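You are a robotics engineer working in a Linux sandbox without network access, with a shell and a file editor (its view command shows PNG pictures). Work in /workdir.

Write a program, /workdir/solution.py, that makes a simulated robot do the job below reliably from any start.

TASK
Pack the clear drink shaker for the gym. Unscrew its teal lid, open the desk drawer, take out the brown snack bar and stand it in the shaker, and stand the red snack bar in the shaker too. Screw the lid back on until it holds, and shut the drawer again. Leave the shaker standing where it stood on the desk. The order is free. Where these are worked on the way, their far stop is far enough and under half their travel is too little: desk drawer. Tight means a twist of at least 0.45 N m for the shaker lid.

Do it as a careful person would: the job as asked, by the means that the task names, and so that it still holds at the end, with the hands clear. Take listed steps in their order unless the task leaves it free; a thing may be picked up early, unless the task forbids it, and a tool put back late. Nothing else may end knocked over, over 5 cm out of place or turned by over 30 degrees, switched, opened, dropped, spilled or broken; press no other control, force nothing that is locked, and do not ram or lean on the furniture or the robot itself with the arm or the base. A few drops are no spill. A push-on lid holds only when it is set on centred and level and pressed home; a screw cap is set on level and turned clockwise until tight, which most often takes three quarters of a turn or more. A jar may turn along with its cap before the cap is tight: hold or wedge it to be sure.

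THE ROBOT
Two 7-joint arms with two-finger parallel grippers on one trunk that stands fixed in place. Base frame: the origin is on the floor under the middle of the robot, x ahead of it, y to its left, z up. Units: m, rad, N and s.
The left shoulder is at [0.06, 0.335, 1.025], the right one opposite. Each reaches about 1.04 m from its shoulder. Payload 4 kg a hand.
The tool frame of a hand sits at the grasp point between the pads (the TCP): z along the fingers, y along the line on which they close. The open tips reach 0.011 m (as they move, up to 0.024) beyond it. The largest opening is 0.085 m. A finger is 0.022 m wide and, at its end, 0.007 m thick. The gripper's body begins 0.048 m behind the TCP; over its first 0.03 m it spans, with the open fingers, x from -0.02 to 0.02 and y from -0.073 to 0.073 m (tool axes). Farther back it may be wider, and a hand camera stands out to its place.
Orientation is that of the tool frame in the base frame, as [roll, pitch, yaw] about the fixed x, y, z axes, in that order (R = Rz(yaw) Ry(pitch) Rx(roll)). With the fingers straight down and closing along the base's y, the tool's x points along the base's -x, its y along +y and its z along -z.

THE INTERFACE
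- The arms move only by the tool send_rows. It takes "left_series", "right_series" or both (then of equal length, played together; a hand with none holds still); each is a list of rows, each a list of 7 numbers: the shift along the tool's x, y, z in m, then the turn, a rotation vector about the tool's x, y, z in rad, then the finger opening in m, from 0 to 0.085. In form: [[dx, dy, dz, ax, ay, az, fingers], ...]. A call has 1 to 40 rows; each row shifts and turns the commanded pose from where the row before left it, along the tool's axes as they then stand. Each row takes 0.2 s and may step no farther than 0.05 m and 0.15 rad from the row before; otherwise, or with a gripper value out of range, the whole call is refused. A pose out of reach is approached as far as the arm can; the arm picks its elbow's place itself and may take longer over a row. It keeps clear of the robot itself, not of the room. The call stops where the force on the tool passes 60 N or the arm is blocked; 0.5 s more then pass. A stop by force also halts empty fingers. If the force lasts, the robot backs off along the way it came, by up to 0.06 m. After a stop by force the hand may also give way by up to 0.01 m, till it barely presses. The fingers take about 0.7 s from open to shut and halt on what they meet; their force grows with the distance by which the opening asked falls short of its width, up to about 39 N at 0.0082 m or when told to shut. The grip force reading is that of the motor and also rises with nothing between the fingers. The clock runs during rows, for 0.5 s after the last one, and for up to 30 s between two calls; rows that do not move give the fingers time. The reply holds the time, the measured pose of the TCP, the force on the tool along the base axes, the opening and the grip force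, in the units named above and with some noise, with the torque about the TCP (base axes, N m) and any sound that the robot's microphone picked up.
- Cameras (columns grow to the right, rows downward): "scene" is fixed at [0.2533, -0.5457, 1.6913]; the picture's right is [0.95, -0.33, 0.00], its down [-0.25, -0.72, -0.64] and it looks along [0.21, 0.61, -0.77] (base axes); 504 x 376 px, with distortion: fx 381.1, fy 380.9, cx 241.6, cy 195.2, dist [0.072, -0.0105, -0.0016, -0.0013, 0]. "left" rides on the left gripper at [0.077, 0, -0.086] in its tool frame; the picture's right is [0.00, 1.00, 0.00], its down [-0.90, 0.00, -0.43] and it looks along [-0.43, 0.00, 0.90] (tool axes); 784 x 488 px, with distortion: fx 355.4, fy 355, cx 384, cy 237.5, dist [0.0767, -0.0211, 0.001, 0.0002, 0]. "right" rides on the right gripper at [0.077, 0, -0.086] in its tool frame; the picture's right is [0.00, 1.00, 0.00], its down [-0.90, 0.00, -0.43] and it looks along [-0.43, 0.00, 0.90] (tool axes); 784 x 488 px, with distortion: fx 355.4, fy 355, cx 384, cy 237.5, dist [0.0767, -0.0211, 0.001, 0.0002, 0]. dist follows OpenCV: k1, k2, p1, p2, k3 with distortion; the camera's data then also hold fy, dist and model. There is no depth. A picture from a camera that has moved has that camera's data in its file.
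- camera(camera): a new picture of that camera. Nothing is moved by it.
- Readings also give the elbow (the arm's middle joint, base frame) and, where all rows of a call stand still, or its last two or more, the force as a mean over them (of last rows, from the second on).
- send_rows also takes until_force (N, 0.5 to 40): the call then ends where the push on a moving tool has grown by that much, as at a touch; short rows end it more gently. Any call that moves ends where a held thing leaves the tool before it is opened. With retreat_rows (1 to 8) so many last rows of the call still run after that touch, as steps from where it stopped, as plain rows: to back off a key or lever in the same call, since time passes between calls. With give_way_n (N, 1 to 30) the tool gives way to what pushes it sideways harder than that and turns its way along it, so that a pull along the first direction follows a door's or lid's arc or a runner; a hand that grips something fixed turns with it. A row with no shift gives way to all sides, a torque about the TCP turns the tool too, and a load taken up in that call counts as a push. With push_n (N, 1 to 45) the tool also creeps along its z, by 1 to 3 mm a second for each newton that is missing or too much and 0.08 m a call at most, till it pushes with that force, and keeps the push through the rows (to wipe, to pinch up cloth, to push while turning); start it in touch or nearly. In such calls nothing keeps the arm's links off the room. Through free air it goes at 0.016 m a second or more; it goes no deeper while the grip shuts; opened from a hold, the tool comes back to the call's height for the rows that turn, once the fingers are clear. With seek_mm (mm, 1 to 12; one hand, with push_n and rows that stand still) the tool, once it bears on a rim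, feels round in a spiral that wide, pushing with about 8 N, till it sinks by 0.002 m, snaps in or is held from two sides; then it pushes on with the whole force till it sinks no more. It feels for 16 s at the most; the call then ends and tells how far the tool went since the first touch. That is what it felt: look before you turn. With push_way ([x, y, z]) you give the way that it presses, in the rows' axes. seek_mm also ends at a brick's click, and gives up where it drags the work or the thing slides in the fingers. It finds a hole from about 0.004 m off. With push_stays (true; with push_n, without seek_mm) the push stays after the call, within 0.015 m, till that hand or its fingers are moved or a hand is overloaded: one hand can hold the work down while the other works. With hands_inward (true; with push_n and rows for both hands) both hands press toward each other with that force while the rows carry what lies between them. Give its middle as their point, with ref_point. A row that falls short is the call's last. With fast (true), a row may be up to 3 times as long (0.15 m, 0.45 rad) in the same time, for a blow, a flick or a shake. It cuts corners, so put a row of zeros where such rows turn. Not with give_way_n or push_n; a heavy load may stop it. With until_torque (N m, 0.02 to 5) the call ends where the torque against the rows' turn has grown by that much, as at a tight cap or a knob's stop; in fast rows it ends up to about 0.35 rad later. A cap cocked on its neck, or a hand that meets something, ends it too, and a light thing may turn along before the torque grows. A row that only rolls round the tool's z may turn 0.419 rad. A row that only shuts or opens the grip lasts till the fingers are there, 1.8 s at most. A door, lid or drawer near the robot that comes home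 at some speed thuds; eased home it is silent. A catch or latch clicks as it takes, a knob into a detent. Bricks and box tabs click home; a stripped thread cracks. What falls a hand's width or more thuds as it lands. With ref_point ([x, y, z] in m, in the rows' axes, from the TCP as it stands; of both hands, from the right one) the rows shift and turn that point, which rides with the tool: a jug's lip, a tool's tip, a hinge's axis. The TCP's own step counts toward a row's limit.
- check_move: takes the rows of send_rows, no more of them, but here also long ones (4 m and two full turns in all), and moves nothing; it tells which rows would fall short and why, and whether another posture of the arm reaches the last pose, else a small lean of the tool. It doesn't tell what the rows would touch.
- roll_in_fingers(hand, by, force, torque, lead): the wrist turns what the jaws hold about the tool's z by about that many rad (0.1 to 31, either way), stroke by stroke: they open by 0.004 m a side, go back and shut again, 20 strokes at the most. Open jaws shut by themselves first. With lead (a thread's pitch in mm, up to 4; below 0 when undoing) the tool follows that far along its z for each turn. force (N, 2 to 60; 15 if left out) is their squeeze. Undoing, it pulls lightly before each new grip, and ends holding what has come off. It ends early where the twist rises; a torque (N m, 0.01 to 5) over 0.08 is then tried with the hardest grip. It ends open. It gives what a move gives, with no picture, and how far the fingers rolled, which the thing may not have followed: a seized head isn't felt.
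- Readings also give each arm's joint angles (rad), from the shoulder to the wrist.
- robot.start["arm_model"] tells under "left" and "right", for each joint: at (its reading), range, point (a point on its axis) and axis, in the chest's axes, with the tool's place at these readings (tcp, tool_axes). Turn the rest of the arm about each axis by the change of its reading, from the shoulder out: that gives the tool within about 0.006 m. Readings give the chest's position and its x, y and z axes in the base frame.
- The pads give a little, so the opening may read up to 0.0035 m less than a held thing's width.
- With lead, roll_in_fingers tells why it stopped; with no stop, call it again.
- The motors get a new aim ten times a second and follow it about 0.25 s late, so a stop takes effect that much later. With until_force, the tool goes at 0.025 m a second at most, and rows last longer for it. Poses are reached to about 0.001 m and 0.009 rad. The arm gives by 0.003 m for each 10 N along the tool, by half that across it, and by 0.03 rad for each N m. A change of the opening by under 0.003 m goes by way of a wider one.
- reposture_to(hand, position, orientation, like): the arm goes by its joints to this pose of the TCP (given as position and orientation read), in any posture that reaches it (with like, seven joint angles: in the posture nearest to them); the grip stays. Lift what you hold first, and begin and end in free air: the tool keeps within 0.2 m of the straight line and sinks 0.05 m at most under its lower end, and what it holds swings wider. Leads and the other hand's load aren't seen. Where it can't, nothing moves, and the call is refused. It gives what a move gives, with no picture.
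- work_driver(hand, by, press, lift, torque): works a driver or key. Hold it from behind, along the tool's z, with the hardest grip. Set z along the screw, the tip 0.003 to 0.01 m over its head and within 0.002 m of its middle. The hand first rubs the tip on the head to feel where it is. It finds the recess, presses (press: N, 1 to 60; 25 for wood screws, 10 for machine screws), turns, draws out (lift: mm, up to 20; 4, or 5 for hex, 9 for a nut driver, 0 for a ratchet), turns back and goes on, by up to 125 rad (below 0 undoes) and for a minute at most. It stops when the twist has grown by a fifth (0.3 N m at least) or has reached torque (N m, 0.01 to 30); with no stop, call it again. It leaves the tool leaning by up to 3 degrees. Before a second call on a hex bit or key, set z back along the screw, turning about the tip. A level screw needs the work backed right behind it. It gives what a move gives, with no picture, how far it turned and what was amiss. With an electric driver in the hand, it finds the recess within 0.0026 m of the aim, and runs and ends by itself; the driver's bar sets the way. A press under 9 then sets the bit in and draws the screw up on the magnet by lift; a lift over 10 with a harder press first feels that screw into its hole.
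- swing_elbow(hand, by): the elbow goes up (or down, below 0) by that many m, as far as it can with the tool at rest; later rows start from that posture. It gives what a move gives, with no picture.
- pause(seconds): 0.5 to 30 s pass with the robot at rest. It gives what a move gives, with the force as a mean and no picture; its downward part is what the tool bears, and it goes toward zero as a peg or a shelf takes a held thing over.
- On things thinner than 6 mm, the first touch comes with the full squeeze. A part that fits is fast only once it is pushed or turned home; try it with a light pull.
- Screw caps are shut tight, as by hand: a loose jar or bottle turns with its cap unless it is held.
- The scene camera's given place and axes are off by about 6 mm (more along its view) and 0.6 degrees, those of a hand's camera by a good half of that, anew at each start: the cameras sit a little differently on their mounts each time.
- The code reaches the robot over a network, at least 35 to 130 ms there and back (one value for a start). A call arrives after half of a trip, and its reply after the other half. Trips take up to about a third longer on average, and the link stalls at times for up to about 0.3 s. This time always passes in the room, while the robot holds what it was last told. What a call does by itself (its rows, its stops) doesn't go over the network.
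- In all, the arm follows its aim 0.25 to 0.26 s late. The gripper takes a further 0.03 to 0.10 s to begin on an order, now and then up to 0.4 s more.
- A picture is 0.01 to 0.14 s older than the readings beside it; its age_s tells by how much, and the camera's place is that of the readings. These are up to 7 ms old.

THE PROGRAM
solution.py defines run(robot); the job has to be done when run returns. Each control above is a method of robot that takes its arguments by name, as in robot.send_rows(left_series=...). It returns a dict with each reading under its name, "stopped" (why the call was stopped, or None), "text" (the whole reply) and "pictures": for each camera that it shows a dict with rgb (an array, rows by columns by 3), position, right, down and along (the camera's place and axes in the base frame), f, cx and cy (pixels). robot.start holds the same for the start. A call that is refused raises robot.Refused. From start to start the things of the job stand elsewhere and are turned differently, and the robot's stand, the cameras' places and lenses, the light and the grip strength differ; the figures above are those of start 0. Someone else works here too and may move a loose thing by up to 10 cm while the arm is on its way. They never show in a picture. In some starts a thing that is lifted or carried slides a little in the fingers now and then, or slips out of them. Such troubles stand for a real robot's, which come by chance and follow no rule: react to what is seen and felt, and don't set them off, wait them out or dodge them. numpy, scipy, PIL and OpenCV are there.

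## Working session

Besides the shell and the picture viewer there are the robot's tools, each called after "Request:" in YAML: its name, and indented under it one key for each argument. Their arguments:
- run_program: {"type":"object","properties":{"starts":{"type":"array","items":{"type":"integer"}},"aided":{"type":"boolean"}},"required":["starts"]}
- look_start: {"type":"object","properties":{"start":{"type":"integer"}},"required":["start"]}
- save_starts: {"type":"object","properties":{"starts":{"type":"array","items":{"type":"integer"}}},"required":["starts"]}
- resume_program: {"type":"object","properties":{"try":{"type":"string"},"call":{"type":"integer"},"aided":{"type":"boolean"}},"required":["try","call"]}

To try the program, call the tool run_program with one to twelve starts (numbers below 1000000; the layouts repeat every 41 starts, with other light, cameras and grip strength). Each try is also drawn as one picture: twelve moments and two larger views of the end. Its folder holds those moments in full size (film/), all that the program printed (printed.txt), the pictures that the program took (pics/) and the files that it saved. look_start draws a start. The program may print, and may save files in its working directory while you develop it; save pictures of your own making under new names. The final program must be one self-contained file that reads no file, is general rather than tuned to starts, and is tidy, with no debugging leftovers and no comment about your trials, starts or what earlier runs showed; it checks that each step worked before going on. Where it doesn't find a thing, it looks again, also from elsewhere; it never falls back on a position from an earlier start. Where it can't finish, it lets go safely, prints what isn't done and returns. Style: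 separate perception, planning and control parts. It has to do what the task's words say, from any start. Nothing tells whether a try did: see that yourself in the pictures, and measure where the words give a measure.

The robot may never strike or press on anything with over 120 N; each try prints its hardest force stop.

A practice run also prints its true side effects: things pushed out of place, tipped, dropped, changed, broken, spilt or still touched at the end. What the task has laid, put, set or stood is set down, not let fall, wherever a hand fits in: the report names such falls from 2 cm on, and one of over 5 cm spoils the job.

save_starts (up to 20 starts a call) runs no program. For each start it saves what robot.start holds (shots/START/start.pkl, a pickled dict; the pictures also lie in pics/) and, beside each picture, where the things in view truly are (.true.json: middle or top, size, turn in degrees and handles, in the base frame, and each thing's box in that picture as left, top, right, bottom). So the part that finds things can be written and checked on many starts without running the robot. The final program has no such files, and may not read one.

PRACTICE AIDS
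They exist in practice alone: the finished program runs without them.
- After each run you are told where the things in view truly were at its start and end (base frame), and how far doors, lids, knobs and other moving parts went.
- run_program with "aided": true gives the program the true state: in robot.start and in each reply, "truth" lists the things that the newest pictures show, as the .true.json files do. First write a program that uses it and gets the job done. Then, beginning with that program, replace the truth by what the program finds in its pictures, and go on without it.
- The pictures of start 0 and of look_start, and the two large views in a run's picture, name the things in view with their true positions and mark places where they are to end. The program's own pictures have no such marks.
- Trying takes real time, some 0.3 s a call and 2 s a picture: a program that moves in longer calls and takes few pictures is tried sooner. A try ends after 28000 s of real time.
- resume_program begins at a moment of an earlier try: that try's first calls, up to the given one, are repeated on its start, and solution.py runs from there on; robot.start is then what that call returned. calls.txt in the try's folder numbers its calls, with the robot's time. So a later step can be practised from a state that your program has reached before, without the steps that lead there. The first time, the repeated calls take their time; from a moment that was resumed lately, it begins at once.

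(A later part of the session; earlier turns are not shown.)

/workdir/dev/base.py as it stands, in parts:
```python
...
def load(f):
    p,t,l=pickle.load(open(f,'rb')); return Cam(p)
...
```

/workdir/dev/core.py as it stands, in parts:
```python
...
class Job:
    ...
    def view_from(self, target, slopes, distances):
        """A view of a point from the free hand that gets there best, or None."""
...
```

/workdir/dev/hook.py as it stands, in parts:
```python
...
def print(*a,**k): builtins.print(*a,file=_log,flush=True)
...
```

Request:
run_program:
  starts: [111,112,113,114,115,116,117,118]
  aided: true

```text
start 111: the program ran to its end; ended at 949 s after 443 calls; force stops 0; side effects: none; picture: runs/042_start111/film.png
truly, at the start (base frame, m): drink shaker middle [0.87, 0.133, 0.864], turned -12.0 degrees; desk drawer middle [0.845, 0.009, 0.661], slid to 0.0 (shut 0.0, open 0.3); snack bar middle [0.907, -0.17, 0.79], turned -23.0 degrees
truly, at the end (base frame, m): drink shaker middle [0.875, 0.128, 0.864], turned -22.0 degrees; desk drawer middle [0.845, 0.009, 0.661], slid to 0.0 (shut 0.0, open 0.3); snack bar middle [0.874, 0.128, 0.839], turned -61.0 degrees
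truly, parts that move: desk drawer slides from 0 (shut) to 300 (open) mm: 0 at the start, 0 to 300 on the way, 0 at the end; laptop lid turns from 0 (shut) to 125 (open) degrees: -0 at the start, -0 to -0 on the way, -0 at the end; desk lamp switch slides from 0 (shut) to 4 (open) mm: -0 at the start, -0 to -0 on the way, -0 at the end

start 112: the program ran to its end; ended at 1315 s after 562 calls; force stops 0; side effects: snack bar on the floor; picture: runs/042_start112/film.png
truly, at the start (base frame, m): drink shaker middle [0.86, 0.235, 0.864], turned -152.0 degrees; desk drawer middle [0.803, 0.25, 0.661], slid to 0.0 (shut 0.0, open 0.3); snack bar middle [0.856, 0.414, 0.79], turned 144.0 degrees
truly, at the end (base frame, m): drink shaker middle [0.859, 0.227, 0.864], turned -148.0 degrees; desk drawer middle [0.803, 0.25, 0.661], slid to 0.0 (shut 0.0, open 0.3); snack bar middle [0.859, 0.225, 0.838], turned -60.0 degrees; snack bar middle [0.607, -0.481, 0.01], turned -127.0 degrees
truly, parts that move: desk drawer slides from 0 (shut) to 300 (open) mm: 0 at the start, 0 to 300 on the way, 0 at the end; laptop lid turns from 0 (shut) to 125 (open) degrees: -0 at the start, -0 to -0 on the way, -0 at the end

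start 113: the program ran to its end; ended at 824 s after 395 calls; force stops 0; side effects: none; picture: runs/042_start113/film.png
truly, at the start (base frame, m): drink shaker middle [0.838, 0.104, 0.864], turned -26.0 degrees; desk drawer middle [0.845, 0.109, 0.661], slid to 0.0 (shut 0.0, open 0.3); snack bar middle [0.726, -0.122, 0.79], turned 103.0 degrees
truly, at the end (base frame, m): drink shaker middle [0.838, 0.104, 0.864], turned -31.0 degrees; desk drawer middle [0.845, 0.109, 0.661], slid to 0.0 (shut 0.0, open 0.3); snack bar middle [0.856, 0.104, 0.846], turned 122.0 degrees; snack bar middle [0.834, 0.115, 0.845], turned -55.0 degrees
truly, parts that move: desk drawer slides from 0 (shut) to 300 (open) mm: 0 at the start, 0 to 300 on the way, 0 at the end; laptop lid turns from 0 (shut) to 125 (open) degrees: -0 at the start, -0 to -0 on the way, -0 at the end; desk lamp switch slides from 0 (shut) to 4 (open) mm: -0 at the start, -0 to -0 on the way, -0 at the end

start 114: the program ran to its end; ended at 852 s after 422 calls; force stops 0; side effects: none; picture: runs/042_start114/film.png
truly, at the start (base frame, m): drink shaker middle [0.79, 0.154, 0.864], turned 84.0 degrees; desk drawer middle [0.895, 0.059, 0.661], slid to 0.0 (shut 0.0, open 0.3); snack bar middle [0.913, -0.126, 0.79], turned 30.0 degrees
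truly, at the end (base frame, m): drink shaker middle [0.789, 0.152, 0.864], turned 86.0 degrees; desk drawer middle [0.895, 0.059, 0.661], slid to 0.0 (shut 0.0, open 0.3); snack bar middle [0.797, 0.143, 0.843], turned -62.0 degrees; snack bar middle [0.786, 0.162, 0.843], turned -66.0 degrees
truly, parts that move: desk drawer slides from 0 (shut) to 300 (open) mm: 0 at the start, 0 to 300 on the way, 0 at the end; desk lamp switch slides from 0 (shut) to 4 (open) mm: -0 at the start, -0 to -0 on the way, -0 at the end; laptop lid turns from 0 (shut) to 125 (open) degrees: -0 at the start, -0 to -0 on the way, -0 at the end

start 115: the program ran to its end; ended at 1009 s after 489 calls; force stops 0; side effects: none; picture: runs/042_start115/film.png
truly, at the start (base frame, m): drink shaker middle [0.986, 0.243, 0.864], turned -141.0 degrees; desk drawer middle [0.895, 0.059, 0.661], slid to 0.0 (shut 0.0, open 0.3); snack bar middle [0.922, -0.11, 0.79], turned 158.0 degrees
truly, at the end (base frame, m): drink shaker middle [0.986, 0.244, 0.864], turned -140.0 degrees; desk drawer middle [0.895, 0.059, 0.661], slid to 0.0 (shut 0.0, open 0.3); snack bar middle [1.003, 0.245, 0.846], turned 63.0 degrees; snack bar middle [0.985, 0.23, 0.845], turned 67.0 degrees
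truly, parts that move: desk drawer slides from 0 (shut) to 300 (open) mm: 0 at the start, 0 to 300 on the way, 0 at the end; laptop lid turns from 0 (shut) to 125 (open) degrees: -0 at the start, -0 to -0 on the way, -0 at the end; desk lamp switch slides from 0 (shut) to 4 (open) mm: -0 at the start, -0 to -0 on the way, -0 at the end

start 116: the program ran to its end; ended at 826 s after 396 calls; force stops 0; side effects: none; picture: runs/042_start116/film.png
truly, at the start (base frame, m): drink shaker middle [0.839, 0.205, 0.864], turned 7.0 degrees; desk drawer middle [0.895, -0.041, 0.661], slid to 0.0 (shut 0.0, open 0.3); snack bar middle [0.839, -0.065, 0.79], turned 14.0 degrees
truly, at the end (base frame, m): drink shaker middle [0.843, 0.203, 0.864], turned 5.0 degrees; desk drawer middle [0.895, -0.041, 0.661], slid to 0.0 (shut 0.0, open 0.3); snack bar middle [0.853, 0.194, 0.845], turned -53.0 degrees; snack bar middle [0.84, 0.211, 0.844], turned -51.0 degrees
truly, parts that move: desk drawer slides from 0 (shut) to 300 (open) mm: 0 at the start, 0 to 300 on the way, 0 at the end; desk lamp switch slides from 0 (shut) to 4 (open) mm: -0 at the start, -0 to -0 on the way, -0 at the end; laptop lid turns from 0 (shut) to 125 (open) degrees: -0 at the start, -0 to -0 on the way, -0 at the end

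start 117: the program ran to its end; ended at 914 s after 444 calls; force stops 0; side effects: none; picture: runs/042_start117/film.png
truly, at the start (base frame, m): drink shaker middle [0.906, 0.24, 0.864], turned 91.0 degrees; desk drawer middle [0.895, 0.109, 0.661], slid to 0.0 (shut 0.0, open 0.3); snack bar middle [0.826, 0.045, 0.79], turned 131.0 degrees
truly, at the end (base frame, m): drink shaker middle [0.911, 0.236, 0.864], turned 92.0 degrees; desk drawer middle [0.895, 0.109, 0.661], slid to 0.0 (shut 0.0, open 0.3); snack bar middle [0.93, 0.236, 0.847], turned 55.0 degrees; snack bar middle [0.909, 0.223, 0.845], turned -116.0 degrees
truly, parts that move: desk drawer slides from 0 (shut) to 300 (open) mm: 0 at the start, 0 to 300 on the way, 0 at the end; laptop lid turns from 0 (shut) to 125 (open) degrees: -0 at the start, -0 to -0 on the way, -0 at the end; desk lamp switch slides from 0 (shut) to 4 (open) mm: -0 at the start, -0 to -0 on the way, -0 at the end

start 118: the program ran to its end; ended at 1002 s after 482 calls; force stops 0; side effects: none; picture: runs/042_start118/film.png
truly, at the start (base frame, m): drink shaker middle [0.829, 0.152, 0.864], turned 12.0 degrees; desk drawer middle [0.895, 0.109, 0.661], slid to 0.0 (shut 0.0, open 0.3); snack bar middle [0.848, -0.003, 0.79], turned 133.0 degrees
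truly, at the end (base frame, m): drink shaker middle [0.831, 0.15, 0.864], turned -165.0 degrees; desk drawer middle [0.895, 0.109, 0.661], slid to -0.0 (shut 0.0, open 0.3); snack bar middle [0.832, 0.163, 0.844], turned 80.0 degrees; snack bar middle [0.832, 0.141, 0.844], turned -97.0 degrees
truly, parts that move: desk drawer slides from 0 (shut) to 300 (open) mm: 0 at the start, 0 to 300 on the way, -0 at the end; laptop lid turns from 0 (shut) to 125 (open) degrees: -0 at the start, -0 to -0 on the way, -0 at the end; desk lamp switch slides from 0 (shut) to 4 (open) mm: -0 at the start, -0 to -0 on the way, -0 at the end
```

```bash
cd /workdir; dev/sm2 042 | cut -c1-170; echo; grep -h TWIST runs/042_*/log.txt; grep -c thud runs/042_*/log.txt | cut -d: -f2 | tr '\n' ' '
```

```text
## 042_start111
165   see shaker_in_fingers return_shaker/watch_shaker (4.8 4.7 -1.6) ERR [1.   0.56] False
182   see shaker_in_fingers present/watch_shaker (7.8 -15.9 -9.3) ERR [0.73 0.25] False
184    SLID r shaker (14.0 -0.6 0.6) tilt 9 present/return_shaker F [-0.4  0.4 -0.5] [ 0.6  0.2 -0.2]
185   see shaker_in_fingers return_shaker/watch_shaker (-4.1 -4.7 2.2) ERR [0.8  0.36] False
205    SLID l red bar (1.1 -3.4 13.1) tilt 144 pack/present F [-0.1  0.4 -0.7] [-0.9 -0.2 -1. ]
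Trouble: no hand reaches the brown bar.
314   see find_bar take_bar/locate_bar (-193.4 -287.8 -48.5) 8 deg ERR [2.1  1.78] 
Trouble: no hand reaches the brown bar.
324   see find_bar take_bar/locate_bar (-242.4 -190.4 -48.5) -3 deg ERR [1.61 1.6 ] 
Trouble: no hand reaches the brown bar.
Not done: pack the brown bar.
## 042_start112
181    SLID l shaker (-41.8 1.2 2.8) tilt 56 pack/present F [ 0.6  1.1 -0.9] [ 0.8 -0.2 -0.3]
183    SLID r red bar (0.9 2.8 14.3) tilt 146 pack/present F [ 1.1  0.4 -0.3] [-0.2 -0.5 -1.6]
186 !! pack/present the red bar left the right hand | stopped (right hand): the held thing left the tool; the commanded pose is no
Trouble: the red bar left the right hand.
Trouble: the red bar is not to be seen.
Not done: pack the red bar.
## 042_start113
All done.
## 042_start114
Trouble: the right hand fell short of its goal.
All done.
## 042_start115
110    MOVED snack bar (72.0 -36.0 0.0) since 109 r reposture_to pack/take_bar hand at 0.19
132 !! hand_over/meet the red bar left the right hand | stopped (right hand): the held thing left the tool; the commanded pose is 
Trouble: the red bar left the right hand.
267 !! lift_bar/withdraw the brown bar left the right hand | 
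Trouble: the brown bar left the right hand.
396 !! put_lid_on/present reposture_to was refused: it found no way there; nothing moved | 
399 !! put_lid_on/present reposture_to was refused: it found no way there; nothing moved | 
All done.
## 042_start116
All done.
## 042_start117
114   see find_bar take_bar/close_in (-20.4 -1.1 0.5) 0 deg ERR [2.1  1.64] 
116   see find_bar take_bar/close_in (-19.8 -0.7 0.5) 1 deg ERR [2.13 1.76] 
202   see find_bar take_bar/close_in (-95.2 130.7 0.5) -42 deg ERR [1.79 1.6 ] 
229   see find_bar take_bar/close_in (-6.9 -6.7 0.5) 5 deg ERR [2.51 1.86] 
236    SLID r brown bar (4.8 1.3 14.0) tilt 21 lift_bar/withdraw F [-0.2 -0.3 -0.7] [0.2 0.7 0.4]
350 !! put_lid_on/present reposture_to was refused: it found no way there; nothing moved | 
353 !! put_lid_on/present reposture_to was refused: it found no way there; nothing moved | 
All done.
## 042_start118
Trouble: the lid is still caught on the neck.
310    SLID l shaker (-40.6 0.1 11.1) tilt 60 pack/present F [ 0.3 -0.5 -1.4] [ 0.1  0.2 -0.2]
320    MOVED drink shaker (-7.0 1.0 0.0) since 319 l send_rows present/return_shaker hand at 0.07
All done.
2.30 2.14T| 2.30 2.12T| 2.30 2.13T| 2.30 2.14T| 2.30 2.14T| 2.30 2.15T| 2.30 2.13T| 2.30 2.18T| 
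1 1 1 3 1 1 1 1 

   TWIST 0.01 0.14 0.51 0.52 0.59 0.70 0.73 0.71 0.66 0.80 0.86 0.83 0.87 0.69 1.13 wound 4.44
   TWIST -0.03 0.49 0.50 0.45 0.47 0.63 0.70 0.79 0.72 0.79 0.84 0.81 0.48 0.78 0.83 0.21 0.57 0.80 1.13 wound 4.42
   TWIST -0.07 0.47 0.49 0.54 0.63 0.68 0.67 0.68 0.74 0.81 0.81 0.86 0.81 0.86 0.91 0.74 0.76 0.73 0.36 0.77 1.02 1.18 wound 4.45
   TWIST -0.06 0.50 0.52 0.49 0.57 0.64 0.74 0.79 0.78 0.84 0.83 0.82 0.84 1.05 wound 4.45
   TWIST -0.15 0.39 0.09 0.65 0.37 0.68 0.54 0.62 0.45 0.64 0.68 0.77 0.83 0.88 1.31 wound 4.44
   TWIST 0.03 0.25 0.57 0.57 0.51 0.56 0.63 0.74 0.76 0.85 0.77 0.73 0.81 0.82 1.00 1.43 wound 4.45
   TWIST -0.00 0.37 0.53 0.36 0.62 0.31 0.52 0.72 0.82 0.85 0.83 0.68 0.85 0.69 1.26 wound 4.43
   TWIST -0.00 0.48 0.49 0.52 0.62 0.66 0.71 0.73 0.80 0.80 0.78 0.73 0.79 0.85 0.86 0.79 0.15 0.66 0.84 1.13 wound 4.49
1 1 1 1 0 1 0 0 
```

```bash
cd /workdir && sed -n '/== pack brown/,/== cap/p' runs/042_start111/log.txt | cut -c1-150 | head -60; echo; sed -n '/== pack red/,/== pack brown/p' runs/042_start112/log.txt | cut -c1-170 | head -50
```

```text
== pack brown bar call 226 t 457.6
231   see find_bar take_bar/locate_bar (-8.3 1.2 0.5) -1 deg [2.64 1.81] 
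237 r take_bar/drag_bar (420.4 -480.2 1180.0) F [-1.  -0.1  0.3] Mz -0.00 w 0.0 
242 r take_bar/drag_bar (520.4 -238.1 693.1) F [ 0.  -1.3  0.2] Mz 0.02 w 0.0 row 4 (right): F
254   see find_bar take_bar/locate_bar (-9.4 0.3 0.5) -1 deg [2.31 1.45] 
Trouble: no hand reaches the brown bar.
266   see find_bar take_bar/locate_bar (-9.4 0.4 0.5) -1 deg [2.35 1.22] 
Trouble: no hand reaches the brown bar.
277   see find_bar take_bar/locate_bar (-9.4 0.5 0.5) -1 deg [2.35 1.41] 
Trouble: no hand reaches the brown bar.
288   see find_bar take_bar/locate_bar None [1.69 1.41] 
291   see find_bar take_bar/locate_bar None [1.84 1.6 ] 
294   see find_bar take_bar/locate_bar None [1.88 1.15] 
296   see find_bar take_bar/locate_bar None [1.4  1.26] 
303   see find_bar take_bar/locate_bar None [1.47 1.29] 
307   see find_bar take_bar/locate_bar None [1.82 1.8 ] 
314   see find_bar take_bar/locate_bar (-193.4 -287.8 -48.5) 8 deg ERR [2.1  1.78] 
Trouble: no hand reaches the brown bar.
319   see find_bar take_bar/locate_bar None [1.57 1.29] 
319   see find_bar take_bar/locate_bar None [1.55 1.3 ] 
324   see find_bar take_bar/locate_bar (-242.4 -190.4 -48.5) -3 deg ERR [1.61 1.6 ] 
Trouble: no hand reaches the brown bar.
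== cap call 328 t 728.8

== pack red bar call 102 t 243.6
104   see find_bar take_bar/locate_bar (4.5 2.5 0.5) 2 deg [2.79 1.24] 
109   see find_bar take_bar/close_in (-3.3 -0.5 0.5) -0 deg [2.61] 
111   see find_bar take_bar/close_in (-3.4 0.3 0.5) 1 deg [2.55 1.61] 
114 l pack/take_bar (828.4 434.4 808.3) F [-0.7  1.  -0.1] Mz 0.01 w 33.2 
115    held l red bar (-2.9 -0.6 1.5) tilt 1 take_bar/lift_bar F [-0.2 -0.7  0.1] [-1.  0.  0.]
125 r pack/hand_over (582.9 -46.5 967.6) F [ 0.7 -1.6  0.9] Mz 0.02 w 21.1 
128 r pack/hand_over (581.4 -51.5 969.5) F [-0.8 -0.6  0.2] Mz 0.07 w 20.6 
131 r pack/hand_over (580.2 -55.6 971.4) F [-0.9 -1.7  0. ] Mz -0.13 w 20.4 
134 r pack/hand_over (577.7 -60.6 972.9) F [-1.4 -2.7 -0.2] Mz -0.17 w 3.0 
135    held r red bar (0.3 1.5 -0.3) tilt 20 pack/hand_over F [-0.2  0.  -0.2] [ 0.5 -0.5  0.7]
139    SLID r red bar (1.2 1.1 3.5) tilt 48 pack F [ 0.2  1.1 -1. ] [-0.1  0.3 -0.3]
149   see find_shaker take_shaker/close_in (1.9 -1.1 0.0) [ 0.64  0.63 -0.  ] 
151   see find_shaker take_shaker/close_in (0.7 -1.0 0.0) [0.88 0.7  0.  ] 
154   see shaker_in_fingers take_shaker/grip_shaker (0.7 -1.4 0.0) [1.   1.25] False
155 l take_shaker/grip_shaker (860.1 229.0 855.3) F [-0.5 -0.1  0.6] Mz -0.03 w 80.7 
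156    held l shaker (-37.2 -0.3 1.0) tilt 0 take_shaker/grip_shaker F [ 0.3  0.3 -0.7] [ 0.6 -0.6 -0.4]
160   see shaker_in_fingers present/watch_shaker (-0.5 -1.4 -0.5) [0.94 0.72] False
161    held l shaker (-1.4 -0.4 0.0) tilt 58 pack/present F [ 0.   0.4 -0.7] [-0.6 -0.3 -1.4]
164   see shaker_in_fingers return_shaker/watch_shaker (-0.1 -1.5 -0.3) [0.91 0.68] False
165    held l shaker (0.2 -0.2 0.3) tilt 0 present/return_shaker F [ 0.3  0.2 -0.6] [ 0.1 -0.4 -1. ]
167 l present/return_shaker (860.1 232.1 892.2) F [ 0.4 -0.4 -0.4] Mz -0.03 w 79.9 row 7 (left): F
173   see find_shaker take_shaker/close_in (0.0 -0.6 0.0) [0.52 0.58 0.  ] 
175   see find_shaker take_shaker/close_in (0.8 -0.6 0.0) [0.93 0.69 0.  ] 
178   see shaker_in_fingers take_shaker/grip_shaker (0.3 -1.0 0.4) [1.   1.21] False
179 l take_shaker/grip_shaker (860.3 230.6 856.6) F [0.3 0.2 0.3] Mz 0.01 w 79.9 
180    held l shaker (-0.2 0.0 0.3) tilt 0 take_shaker/grip_shaker F [ 0.6  0.4 -0.9] [ 0.   0.6 -1. ]
181    SLID l shaker (-41.8 1.2 2.8) tilt 56 pack/present F [ 0.6  1.1 -0.9] [ 0.8 -0.2 -0.3]
182    SLID r red bar (1.9 1.5 7.6) tilt 146 pack/present F [ 0.2  0.1 -1.5] [ 0.1  0.  -0.8]
183    SLID r red bar (0.9 2.8 14.3) tilt 146 pack/present F [ 1.1  0.4 -0.3] [-0.2 -0.5 -1.6]
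184   see shaker_in_fingers present/watch_shaker (-1.1 0.6 2.4) [0.99 0.57] False
185    held l shaker (-0.6 1.1 1.3) tilt 56 pack/present F [ 0.5  0.6 -1.2] [-0.3  2.4 -0.6]
   !! from right [-0.66  0.09  0.05  1.86 -1.09  0.89  0.03] to [-0.72  0.08  0.    1.87 -1.08  0.89  0.01] other 0.561 room 0.079 z [1.15 1.15 1.15] xy [ 0.55 -0.48]
186 !! pack/present the red bar left the right hand | stopped (right hand): the held thing left the tool; the commanded pose is now the measured one
Trouble: the red bar left the right hand.
191   see shaker_in_fingers return_shaker/watch_shaker (-1.4 1.7 1.3) [0.97 0.56] False
192    held l shaker (-0.9 0.3 -0.8) tilt 2 let_go/return_shaker F [ 0.9  1.1 -0.8] [ 1.  -0.5 -0.2]
194 l let_go/return_shaker (861.6 229.0 899.8) F [-0.2  0.6  0.6] Mz 0.03 w 78.9 row 7 (left): F
205   see find_bar take_bar/locate_bar None [] 
207   see find_bar take_bar/locate_bar None [] 
214   see find_bar take_bar/locate_bar None [] 
217   see find_bar take_bar/locate_bar None [] 
222   see find_bar take_bar/locate_bar None [] 
225   see find_bar take_bar/locate_bar None [] 
228   see find_bar take_bar/locate_bar None [] 
234   see find_bar take_bar/locate_bar None [] 
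238   see find_bar take_bar/locate_bar None [] 
238   see find_bar take_bar/locate_bar None [] 
238   see find_bar take_bar/locate_bar None [] 
Trouble: the red bar is not to be seen.
```

View /workdir/runs/042_start111/film.png

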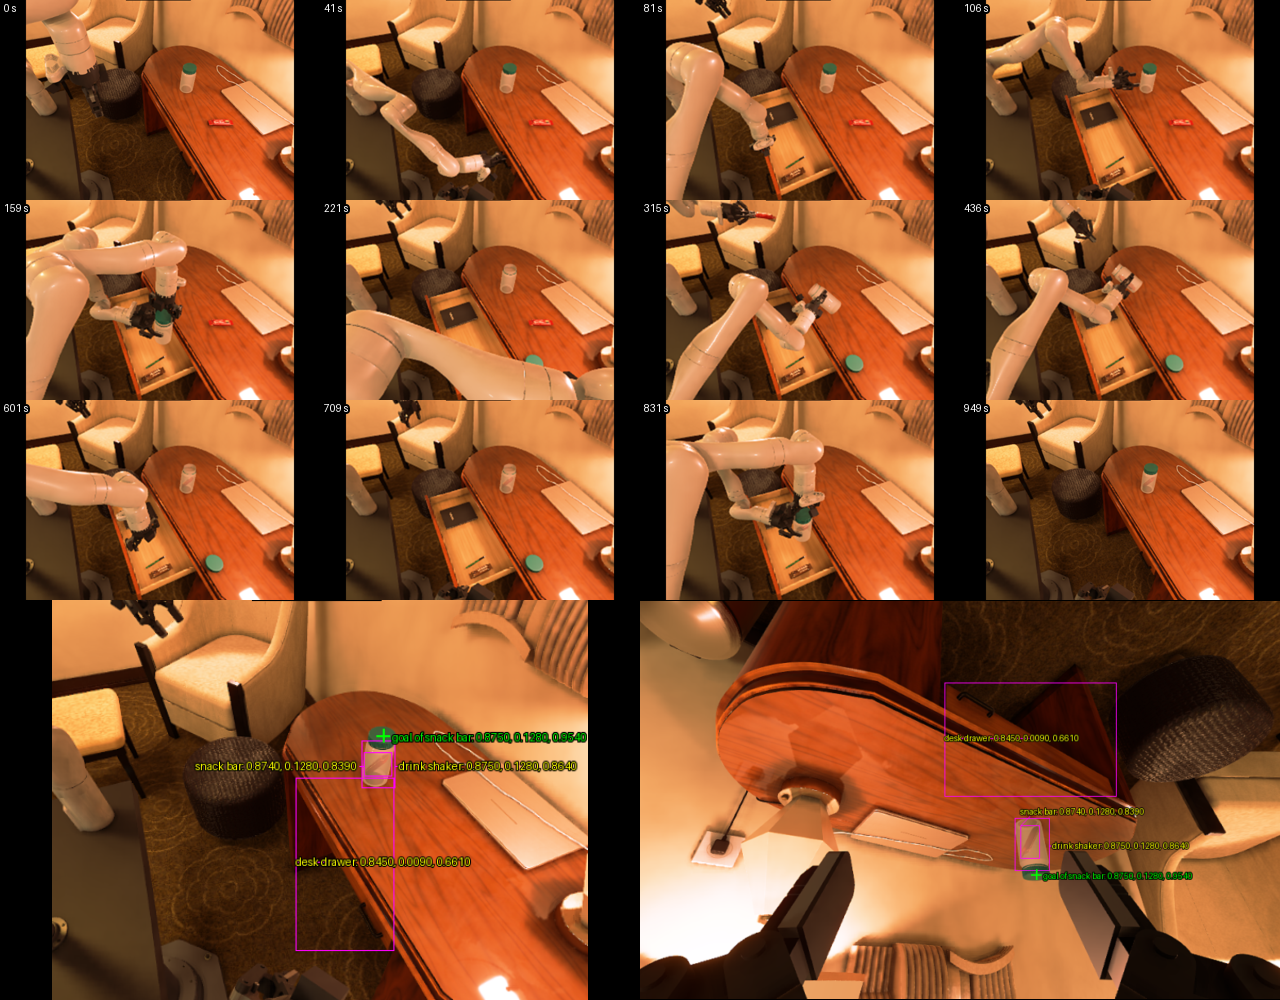

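```bash
cd /workdir && grep -n "^def \|^class " src/c_plan.py; sed -n '/^def bar_grips/,/^def fin_grip/p' src/c_plan.py; ls runs/042_start111 | grep -E '^v2[2-6].*png'
```

```text
4:class Chain:
98:def finger_balls(opening):
103:def shaker_balls():
107:def lid_balls():
111:def bar_balls():
115:def placed(frame, balls):
119:def arm_balls(chain, q, extra):
129:def box_distance(points, low, high):
134:def post_distance(points, middle, radius, bottom, top):
139:class Room:
180:def ball_distance(points, balls):
189:class Planner:
295:def tip_reach(opening):
300:def drawer_reach(desk):
311:def handle_routes(desk, pulled, goal):
322:def panel_routes(desk, pulled, goal):
334:def viewpoints(target, azimuths, slopes, distances):
341:def over_desk(desk, point):
346:def shaker_grip(shaker, azimuth):
350:def work_poses(side, tips):
357:def lid_grip(lid, azimuth, tilt=0.0, roll=0.0):
364:def bar_grip(bar, surface, tilt, along, roll, skew):
372:def bar_grips(room, bar, surface, skews, opening):
384:def fingertip_at(point, axes):
389:def drag_shifts(room, name, bar):
411:def drag_routes(desk, bar, shift):
430:def fin_grip(overlap):
435:def slide_in(shaker, height, flip):
def bar_grips(room, bar, surface, skews, opening):
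    """Grips across a lying bar: for each the bar's frame, the tool's pose and a price."""
    grips = []
    tips = box((-0.011, 0.011), (-opening / 2 - 0.004, -0.022, 0.022, opening / 2 + 0.004), (tip_reach(opening),))
    for end, tilt, along, roll, skew in itertools.product(
            (0, np.pi), deg([0, 15, 30, 42, 52, 60, 67]), (-0.012, -0.024, -0.034), (0, np.pi), deg(skews)):
        grip = bar_grip(bar @ spin(z=end), surface, tilt, along, roll, skew)
        price = 0.4 * abs(tilt) + 10 * abs(along + 0.026) + 3 * abs(skew) + 5 * room.crowding(carry(grip, tips))
        grips.append((bar @ spin(z=end), grip, price))
    return grips


def fingertip_at(point, axes):
    """The tool pose at which the lowest edge of the shut fingertips is at a point."""
    return pose(point - tip_reach(0) * axes[:, 2] + 0.011 * np.sign(axes[2, 0].round(3)) * axes[:, 0], axes)


def drag_shifts(room, name, bar):
    """Shifts that bring a lying bar toward the desk's front or the drawer's open middle, the best first."""
    place = carry(inverse(room.desk), bar[:3, 3])
    goal = ((DRAWER_FRONT - room.pulled + DESK_LIP[0]) / 2, -0.1) if place[2] < DRAWER_RIM else (DESK_EDGE + 0.1, 0.0)
    onward = np.sign(goal[0] - place[0]) * room.desk[:3, 0]
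    outline = carry(bar, box(np.linspace(-0.06, 0.06, 9), (-0.015, 0.015), (0,)))

    def prospect(shift):
        """How far the shifted bar is from the goal, and how crowded its further way."""
        distance = np.linalg.norm((goal - (place + shift @ room.desk[:3, :3])[:2]) * (1, 0.5))
        return distance + 0.04 * room.crowding([outline + shift + length * onward for length in (0.01, 0.03)])

    options = []
    for half, (angle, longest), share in itertools.product(
            (0, np.pi), ((0, 0.085), (25, 0.07), (-25, 0.07), (60, 0.055), (-60, 0.055), (90, 0.055)), (0.5, 1.0)):
        shift = share * longest * level(heading(bar[:3, 0]) + half + deg(angle))
        swept = np.array([outline + part * shift for part in (0.4, 0.8, 1.15)])
        if prospect(shift) < prospect(0 * shift) - 0.003 and room.distance(swept[-1], (name,)).min() > 0.004:
            options.append((prospect(shift) + 0.08 * room.crowding(swept), shift))
    return [shift for _, shift in sorted(options, key=lambda option: option[0])]


def drag_routes(desk, bar, shift):
    """Ways to set the shut fingertips on a bar and draw it along, with their prices.

    They bear on the bar's far shoulder, since a bar drawn sideways by its middle rolls. A flat hand steepens as it
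    comes out from under the desk, to clear the drawer's front.
    """
    routes, prices = [], []
    for along, slant, tilt, roll in itertools.product(
            (-0.038, 0.0, 0.038), deg([0, 25, -25, 50, -50]), deg([3, 25, 45, 55, 62, 66, 69, 72]), (0, np.pi)):
        point = carry(bar, [along, -0.014 * unit(shift) @ bar[:3, 1], 0]) + BAR_THICK / 2 * UP
        azimuth, steeper = heading(desk[:3, 0]) + slant, 2.5 * (tilt > deg(60)) * max(0.0, -shift @ desk[:3, 0])
        touch = fingertip_at(point, aim(azimuth, tilt, roll))
        end = fingertip_at(point + shift, aim(azimuth, tilt - steeper, roll))
        above, after = shifted(touch, 0.004 * UP), shifted(end, 0.004 * UP)
        routes.append([shifted(backed(above, 0.1), 0.008 * UP), above, end, after, backed(after, 0.05)])
        prices.append(0.3 * abs(tilt - 0.6) + 0.3 * abs(slant) + 20 * abs(along - 0.025 * unit(shift) @ bar[:3, 0]))
    return routes, prices


def fin_grip(overlap):
v220_right_return_shaker-watch_shaker.png
v231_right_drawer_views-view_from.png
v254_right_drawer_views-view_from.png
v266_right_drawer_views-view_from.png
```

```bash
cd /workdir && sed -n '/^class Room/,/^class Planner/p' src/c_plan.py; sed -n '/^def find_clutter/,/^def /p' src/b_see.py
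```

```text
class Room:
    """What the arms keep clear of: the robot's stand, the desk with all on it, and the drawer."""

    def __init__(self):
        self.desk = None
        self.pulled = 0.0
        self.things = {}
        self.decoys = []
        self.clutter = np.empty((0, 3))
        self.surveyed = False

    def distance(self, points, ignore=()):
        found = [box_distance(points, *PLATE),
                 post_distance(points, (-0.05, 0), 0.04, 0, 2.0), post_distance(points, (0, 0), 0.1, 0, 0.7),
                 *(post_distance(points, (0.06, side), 0.055, 0.7, 1.07) for side in (0.33, -0.33)),
                 points[..., 0] + 0.22, 0.92 - np.abs(points[..., 1])]
        if self.desk is None:
            found.append(points[..., 2] - 1.0)
        else:
            p = carry(inverse(self.desk), points)
            front = DRAWER_FRONT - (0.0 if "drawer" in ignore else self.pulled)
            outer, top = DRAWER_HALF + DRAWER_WALL, DESK_TOP if self.surveyed else DESK_TOP + LID_TOP
            case = np.minimum(box_distance(p, (DRAWER_FRONT, -0.6, 0), (0.45, 0.5, 0.75)),
                              box_distance(p, (front, -outer, 0.62), (0, outer, DRAWER_RIM)))
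            hollow = box_distance(p, (front + DRAWER_WALL, -DRAWER_HALF, DRAWER_FLOOR), (0.1, DRAWER_HALF, 2))
            found += [np.maximum(case, -hollow),
                      box_distance(p, (DESK_EDGE - 0.004, -0.73, DESK_LIP[1]), (0.45, 0.62, top)),
                      box_distance(p, (DESK_LIP[0], -0.73, DESK_LIP[1]), (0.45, 0.62, 0.745)),
                      box_distance(p, (0.21, -0.34, 0.75), (0.45, 0.05, 0.81)), 0.40 - p[..., 0],
                      post_distance(p, LAMP, 0.13, 0.75, 1.2), post_distance(p, LAMP, 0.24, 1.17, 1.55)]
        for name, balls in self.things.items():
            if name not in ignore:
                found.append(ball_distance(points, balls))
        return np.min(found, axis=0)

    def crowding(self, points):
        """From 0 to 1: how near the nearest of some points comes to the small things in the drawer."""
        apart = np.linalg.norm(np.reshape(points, (-1, 1, 3)) - self.clutter, axis=2).min(initial=1.0)
        return max(0.0, 1 - apart / 0.018)


def ball_distance(points, balls):
    square = (points ** 2).sum(-1)[..., None] + (balls[:, :3] ** 2).sum(-1) - 2 * points @ balls[:, :3].T
    return (np.sqrt(np.maximum(square, 0)) - balls[:, 3]).min(-1)


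# Joint moves keep the fingers from pointing up by more than this.
FINGER_RISE = 0.04


class Planner:
def find_clutter(views, room, bar):
    """Points on the thin dark things that lie in the drawer beside the bar."""
    points = []
    for view in views:
        plan = surface_plan(view, room, DRAWER_FLOOR, None)
        size = disc(0.02 / plan.pitch)
        thin = cv2.morphologyEx(np.log(plan.rgb[..., 0] * plan.clear + 10), cv2.MORPH_BLACKHAT, size) > 0.3
        other = plan.clear * thin * (1 - cv2.dilate(plan.covered(carry(bar, BAR_BODY)), size))
        points.append(carry(plan.frame, plan.spots[::4, ::4][cv2.blur(other, (4, 4))[::4, ::4] > 0.5]))
    return np.vstack(points)


def bar_in_fingers(view, tool, bar):
```

```bash
cd /workdir && python - <<'EOF'
import cv2,numpy as np,pickle
ims=[cv2.imread('runs/042_start111/v%d_right_drawer_views-view_from.png'%n) for n in (231,254)]
cv2.imwrite('pics/m.png',np.hstack(ims))
for n in (231,254):
    d=pickle.load(open('runs/042_start111/v%d_right_drawer_views-view_from.pkl'%n,'rb'))
    D=np.linalg.inv(d['desk'])
    for t in d['truth']:
        if t['name'] in('snack bar','pen'): print(t['name'],(D@[*t['centre'],1])[:3].round(3),t['yaw'],t['size'] if 'size' in t else '')
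    print(d['pulled'],d['desk'][:2,3])
EOF
sed -n '/^def bar_grip(/,/^def bar_grips/p;/^def finger_balls/,/^def placed/p' src/c_plan.py; sed -n 86,97p src/c_plan.py; sed -n '/^class Planner/,/^def tip_reach/p' src/c_plan.py
```

```text
snack bar [-0.35  -0.258  0.656] -177.0 [0.125, 0.034, 0.021]
snack bar [0.027 0.115 0.839] -54.0 [0.125, 0.034, 0.021]
pen [-0.311 -0.2    0.651] 10.0 [0.142, 0.012, 0.01]
0.3 [0.84174057 0.01692648]
snack bar [-0.308 -0.254  0.656] -177.0 [0.125, 0.034, 0.021]
snack bar [0.027 0.115 0.839] -54.0 [0.125, 0.034, 0.021]
pen [-0.311 -0.2    0.651] 10.0 [0.142, 0.012, 0.01]
0.3 [0.84174057 0.01692648]
def finger_balls(opening):
    return np.array([[0, side * (opening / 2 + out), z, radius] for side in (1, -1)
                     for out, z, radius in ((0.003, 0.004, 0.010), (0.012, -0.028, 0.016))])


def shaker_balls():
    return np.array([[0, 0, z, SHAKER_RADIUS] for z in (0.035, 0.068, 0.102, 0.135)])


def lid_balls():
    return np.column_stack([ring(0.027, LID_HEIGHT / 2, 6), np.full(6, 0.012)])


def bar_balls():
    return np.array([[x, 0, 0, 0.015] for x in np.linspace(-0.048, 0.048, 5)])


def placed(frame, balls):
def bar_grip(bar, surface, tilt, along, roll, skew):
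    """A grip across the width of a lying bar, whose x points to the end that stays free."""
    axes = aim(heading(bar[:3, 0]) + skew, tilt, roll)
    place = carry(bar, [along, 0, 0]) - 0.014 * axes[:, 2]
    place[2] = surface + 0.003 + tip_reach(BAR_WIDTH) * np.cos(tilt) + 0.011 * abs(np.sin(tilt))
    return pose(place, axes)


def bar_grips(room, bar, surface, skews, opening):
        """Grows near the joints' ends and near a straight elbow or wrist."""
        near_end = np.clip(1 - self.slack(q) / [0.6, 0.4, 0.6, 0.5, 0.6, 0.4, 0.6], 0, None)
        return 3 * (near_end ** 2).sum(1) + 0.6 * np.clip(1 - np.abs(q[:, 5]) / 0.35, 0, None)


# Balls (x, y, z, radius) that cover the hand, in the tool frame.
HAND_BALLS = np.array([
    [0, 0.016, -0.07, 0.026], [0, -0.016, -0.07, 0.026], [0, 0.048, -0.065, 0.026], [0, -0.048, -0.065, 0.026],
    [0, 0, -0.115, 0.042], [0, 0, -0.16, 0.046], [0, 0, -0.21, 0.046], [0, 0, -0.26, 0.046], [0, 0, -0.31, 0.055],
    [0.083, 0, -0.102, 0.028], [0.062, 0.022, -0.17, 0.034], [0.062, -0.022, -0.17, 0.034], [-0.05, 0, -0.11, 0.022]])


class Planner:
    """Finds postures and paths for one arm in the room."""

    def __init__(self, chain, room):
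        self.chain, self.room = chain, room
        self.random = np.random.default_rng(0)

    def clearance(self, q, extra, other=None, ignore=()):
        centres, radii = arm_balls(self.chain, q, extra)
        distance = self.room.distance(centres, ignore)
        if other is not None:
            distance = np.minimum(distance, ball_distance(centres, other))
        return (distance - radii).min(1)

    def follow(self, routes, q, extra, other=None, ignore=(), margin=0.004):
        """Cost (infinite where it fails) and end posture of following straight legs through each route's poses."""
        q, worst = q.copy(), np.zeros(len(q))
        alive = np.arange(len(q))
        for leg in range(max(1, routes.shape[1] - 1)):
            a, b = routes[:, leg], routes[:, min(leg + 1, routes.shape[1] - 1)]
            if not len(alive):
                break
            length = np.linalg.norm((b - a)[alive, :3, 3], axis=1).max()
            angle = np.linalg.norm(turn_of(np.swapaxes(a[alive, :3, :3], 1, 2) @ b[alive, :3, :3]), axis=1).max()
            count = int(np.ceil(max(length / 0.035, angle / 0.2)))
            for share in np.linspace(0, 1, count + 1)[min(leg, 1):]:
                if not len(alive):
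                    break
                q[alive], reached = self.chain.track(blend(a[alive], b[alive], share), q[alive])
                free = self.clearance(q[alive], extra, other, ignore)
                cost = self.chain.strain(q[alive]) + 1.5 * np.clip(1 - free / 0.04, 0, None) ** 2
                worst[alive] = np.maximum(worst[alive], cost)
                alive = alive[reached & (free > margin) & (self.chain.slack(q[alive]) > 0.08).all(1)]
        cost = np.full(len(q), np.inf)
        cost[alive] = worst[alive]
        return cost, q

    def rank(self, routes, prices, near, extra, other=None, ignore=(), margin=0.004):
        """For each route the cost, first posture and last posture of the best way to follow it."""
        routes = np.asarray(routes)
        q, index = self.chain.postures(routes[:, 0])
        q, index = (values[routes[index, 0, 2, 2] < FINGER_RISE] for values in (q, index))
        best = np.full(len(routes), np.inf)
        first, last = np.zeros((len(routes), 7)), np.zeros((len(routes), 7))
        if len(q):
            cost, end = self.follow(routes[index], q, extra, other, ignore, margin)
            _, points, _ = self.chain.frames(q)
            cost += np.asarray(prices)[index] + 0.05 * np.abs(q - near).sum(1) + 1.5 * (1.45 - points[:, 3, 2])
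            for k in np.argsort(-cost):
                best[index[k]], first[index[k]], last[index[k]] = cost[k], q[k], end[k]
        return best, first, last

    def transit(self, start, goal, extra, other, ignore=()):
        """Postures to pass through, by joint moves, from start to goal; None where no clear way is found."""
        ends = np.array([start, goal])
        end_tools = self.chain.frames(ends)[0]
        end_tips = end_tools[:, :3, 3]
        end_room = self.clearance(ends, extra, other, ignore)

        def clear(a, b):
            """Which joint moves keep their distance; near the two ends less distance will do."""
            share = np.linspace(0, 1, 2 + int(np.abs(b - a).max() / 0.07))[1:, None]
            q = (a[:, None] * (1 - share) + b[:, None] * share).reshape(-1, 7)
            tools = self.chain.frames(q)[0]
            tips = tools[:, :3, 3]
            away = np.linalg.norm(tips[:, None] - end_tips, axis=2)
            wanted = np.minimum(0.04, (end_room - 0.003 + 0.15 * away).min(1))
            good = self.clearance(q, extra, other, ignore) > wanted
            good &= tips[:, 2] > min(end_tips[:, 2].min(), 0.9) - 0.02
            good &= tools[:, 2, 2] < max(FINGER_RISE, end_tools[:, 2, 2].max() + 0.01)
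            return good.reshape(len(a), -1).all(1)

        def nearest(nodes, q):
            return np.linalg.norm(q[:, None] - nodes, axis=2).argmin(1)

        if clear(ends[:1], ends[1:])[0]:
            return [goal]
        trees = [[[start]], [[goal]]]
        for attempt in range(50):
            grown, far = trees[attempt % 2], trees[1 - attempt % 2]
            nodes, far_nodes = (np.array([way[-1] for way in tree]) for tree in (grown, far))
            wish = start + self.random.random((40, 1)) * (goal - start)
            wish += (0.35 + 0.02 * attempt) * self.random.standard_normal((40, 7))
            wish = np.clip(wish, self.chain.limits[:, 0] + 0.15, self.chain.limits[:, 1] - 0.15)
            parent = nearest(nodes, wish)
            step = wish - nodes[parent]
            new = nodes[parent] + unit(step) * self.random.uniform(0.2, 0.8, (40, 1))
            good = clear(nodes[parent], new) & (self.chain.slack(new) > 0.1).all(1)
            if not good.any():
                continue
            ways = [grown[p] + [q] for p, q in zip(parent[good], new[good])]
            grown += ways
            partner = nearest(far_nodes, new[good])
            linked = clear(new[good], far_nodes[partner])
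            joined = [way + far[p][::-1] for way, p, ok in zip(ways, partner, linked) if ok]
            if joined:
                way = np.array(min(joined, key=lambda w: np.linalg.norm(np.diff(w, axis=0), axis=1).sum()))
                way, kept = way[::-1] if attempt % 2 else way, []
                while len(way) > 1:
                    direct = clear(np.tile(way[0], (len(way) - 1, 1)), way[1:])
                    way = way[1 + np.flatnonzero(direct).max(initial=0):]
                    kept.append(way[0])
                return kept
        return None


def tip_reach(opening):
```

View /workdir/pics/m.png

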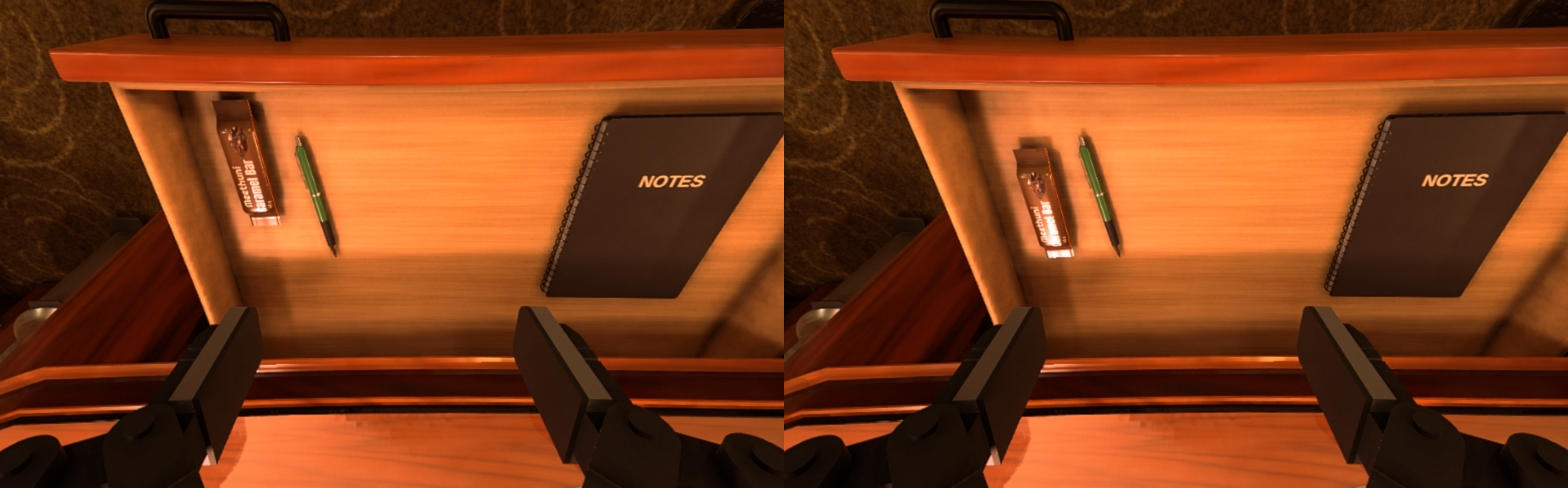

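```bash
cd /workdir && ls -d runs/*start29 runs/*start70 2>/dev/null; grep -H "left the .* hand |" runs/0[234]*/log.txt | sed 's/runs\///; s/\/log.txt:/ /' | cut -d'|' -f1 | cut -c1-110; echo; ls -d runs/0[234]*/ | wc -l; grep -H "SLID" runs/0[34]*/log.txt | sed 's/runs\///; s/\/log.txt:/ /' | awk -F'[()]' '{split($2,a," "); if (a[1]*a[1]+a[2]*a[2]+a[3]*a[3]>100 && $0!~/shaker \(/) print}' | cut -d'F' -f1 | cut -c1-110; sed -n '/^def over_desk/,/^def lid_grip/p;/^def fin_grip/,$p' src/c_plan.py
```

```text
runs/026_start29
020_start7 107 !! lift_bar/withdraw the red bar left the left hand 
023_start45 212 !! pack/hand_over the brown bar left the right hand 
023_start45 372 !! let_go/put_down the lid left the left hand 
026_start32 199 !! lift_bar/withdraw the brown bar left the right hand 
035_start34 121 !! take_bar/lift_bar the red bar left the right hand 
035_start35 253 !! let_go/put_down the brown bar left the right hand 
036_start33 123 !! lift_bar/withdraw the red bar left the right hand 
036_start33 310 !! lift_bar/withdraw the brown bar left the right hand 
037_start102 139 !! take_bar/lift_bar the red bar left the left hand 
037_start108 120 !! take_bar/lift_bar the red bar left the right hand 
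042_start112 186 !! pack/present the red bar left the right hand 
042_start115 132 !! hand_over/meet the red bar left the right hand 
042_start115 267 !! lift_bar/withdraw the brown bar left the right hand 

81
033_start30 75    SLID r brown bar (2.3 -1.3 12.6) tilt 16 lift_bar/withdraw 
033_start30 76    SLID r brown bar (9.3 -0.5 16.4) tilt 26 lift_bar/withdraw 
035_start35 213    SLID r brown bar (-4.2 -0.2 12.8) tilt 10 lift_bar/withdraw 
035_start35 214    SLID r brown bar (3.1 -0.3 17.5) tilt 22 lift_bar/withdraw 
035_start35 225    SLID r brown bar (5.3 0.5 18.9) tilt 6 pack/hand_over 
035_start35 230    SLID r brown bar (8.7 0.5 19.4) tilt 10 pack/hand_over 
035_start35 231    SLID r brown bar (11.1 0.5 20.8) tilt 14 pack/hand_over 
035_start35 237    SLID r brown bar (16.7 0.2 20.7) tilt 22 pack/hand_over 
035_start35 240    SLID r brown bar (20.0 0.2 21.2) tilt 26 pack/hand_over 
035_start35 243    SLID r brown bar (27.2 0.8 20.7) tilt 36 pack/hand_over 
035_start35 246    SLID r brown bar (34.8 0.0 19.5) tilt 46 pack/hand_over 
035_start35 249    SLID r brown bar (43.5 -0.5 14.9) tilt 60 pack/hand_over 
036_start12 286    SLID l brown bar (-2.7 -0.6 10.3) tilt 33 pack/present 
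036_start12 288    SLID l brown bar (-1.9 2.2 13.6) tilt 38 pack/present 
037_start102 372    SLID r lid (4.5 -0.2 -10.5) tilt 6 cap/put_lid_on 
037_start102 373    SLID r lid (2.8 0.0 -15.3) tilt 8 cap/put_lid_on 
037_start102 387    SLID r lid (2.6 -0.1 -22.7) tilt 7 put_lid_on/present 
037_start102 429    SLID r lid (3.1 -0.1 -25.9) tilt 8 let_go/put_down 
042_start111 205    SLID l red bar (1.1 -3.4 13.1) tilt 144 pack/present 
042_start112 183    SLID r red bar (0.9 2.8 14.3) tilt 146 pack/present 
042_start117 235    SLID r brown bar (-2.3 0.5 10.1) tilt 9 lift_bar/withdraw 
042_start117 236    SLID r brown bar (4.8 1.3 14.0) tilt 21 lift_bar/withdraw 
042_start118 263    SLID l brown bar (4.4 0.8 9.0) tilt 2 lift_bar/withdraw 
042_start118 274    SLID l brown bar (6.9 0.8 8.2) tilt 22 pack/hand_over 
def over_desk(desk, point):
    """How far a point lies outside the desk's front edge."""
    return max(0.0, DESK_EDGE + 0.05 - carry(inverse(desk), point)[0])


def shaker_grip(shaker, azimuth):
    return pose(shaker[:3, 3] + SHAKER_WAIST * UP, aim(azimuth, deg(87))) @ pose([0, 0, -0.001])


def work_poses(side, tips):
    """Tool poses at which the hand on one side can hold the shaker for the other, its mouth tipped toward that one."""
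    return [pose([x, y, 0.90], aim(-side * azimuth, deg(87))) @ spin(z=side * tip)
            for x, y, azimuth, tip in itertools.product((0.5, 0.58, 0.66, 0.74), (-0.14, 0, 0.14, 0.28),
                                                        deg([15, 40, 65]), tips)]


def lid_grip(lid, azimuth, tilt=0.0, roll=0.0):
def fin_grip(overlap):
    """In a bar's frame: the tool pointing at its free end, closing on its thickness, the tips so far over it."""
    return pose([BAR_LENGTH / 2 + tip_reach(0) - overlap, 0, 0], np.array([[0, 0, -1], [1, 0, 0], [0, -1, 0]]))


def slide_in(shaker, height, flip):
    """Tool poses that bring a bar held by its fin into the tipped shaker, its foot so high over the axis."""
    axis = shaker[:3, 2]
    upper = unit(UP - axis[2] * axis)
    reach = BAR_LENGTH - BAR_FIN + tip_reach(0)
    route = []
    for depth, foot, hand in ((-0.025, height, height), (0.06, height, height), (reach + 0.011, height - 0.006, 0.0)):
        tip = carry(shaker, [0, 0, SHAKER_RIM - depth]) + foot * upper
        z = unit(-reach * axis + (foot - hand) * upper)
        x = unit(np.cross(flip * upper, z))
        route.append(pose(tip - reach * z, np.column_stack([x, np.cross(z, x), z])))
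    return route
```

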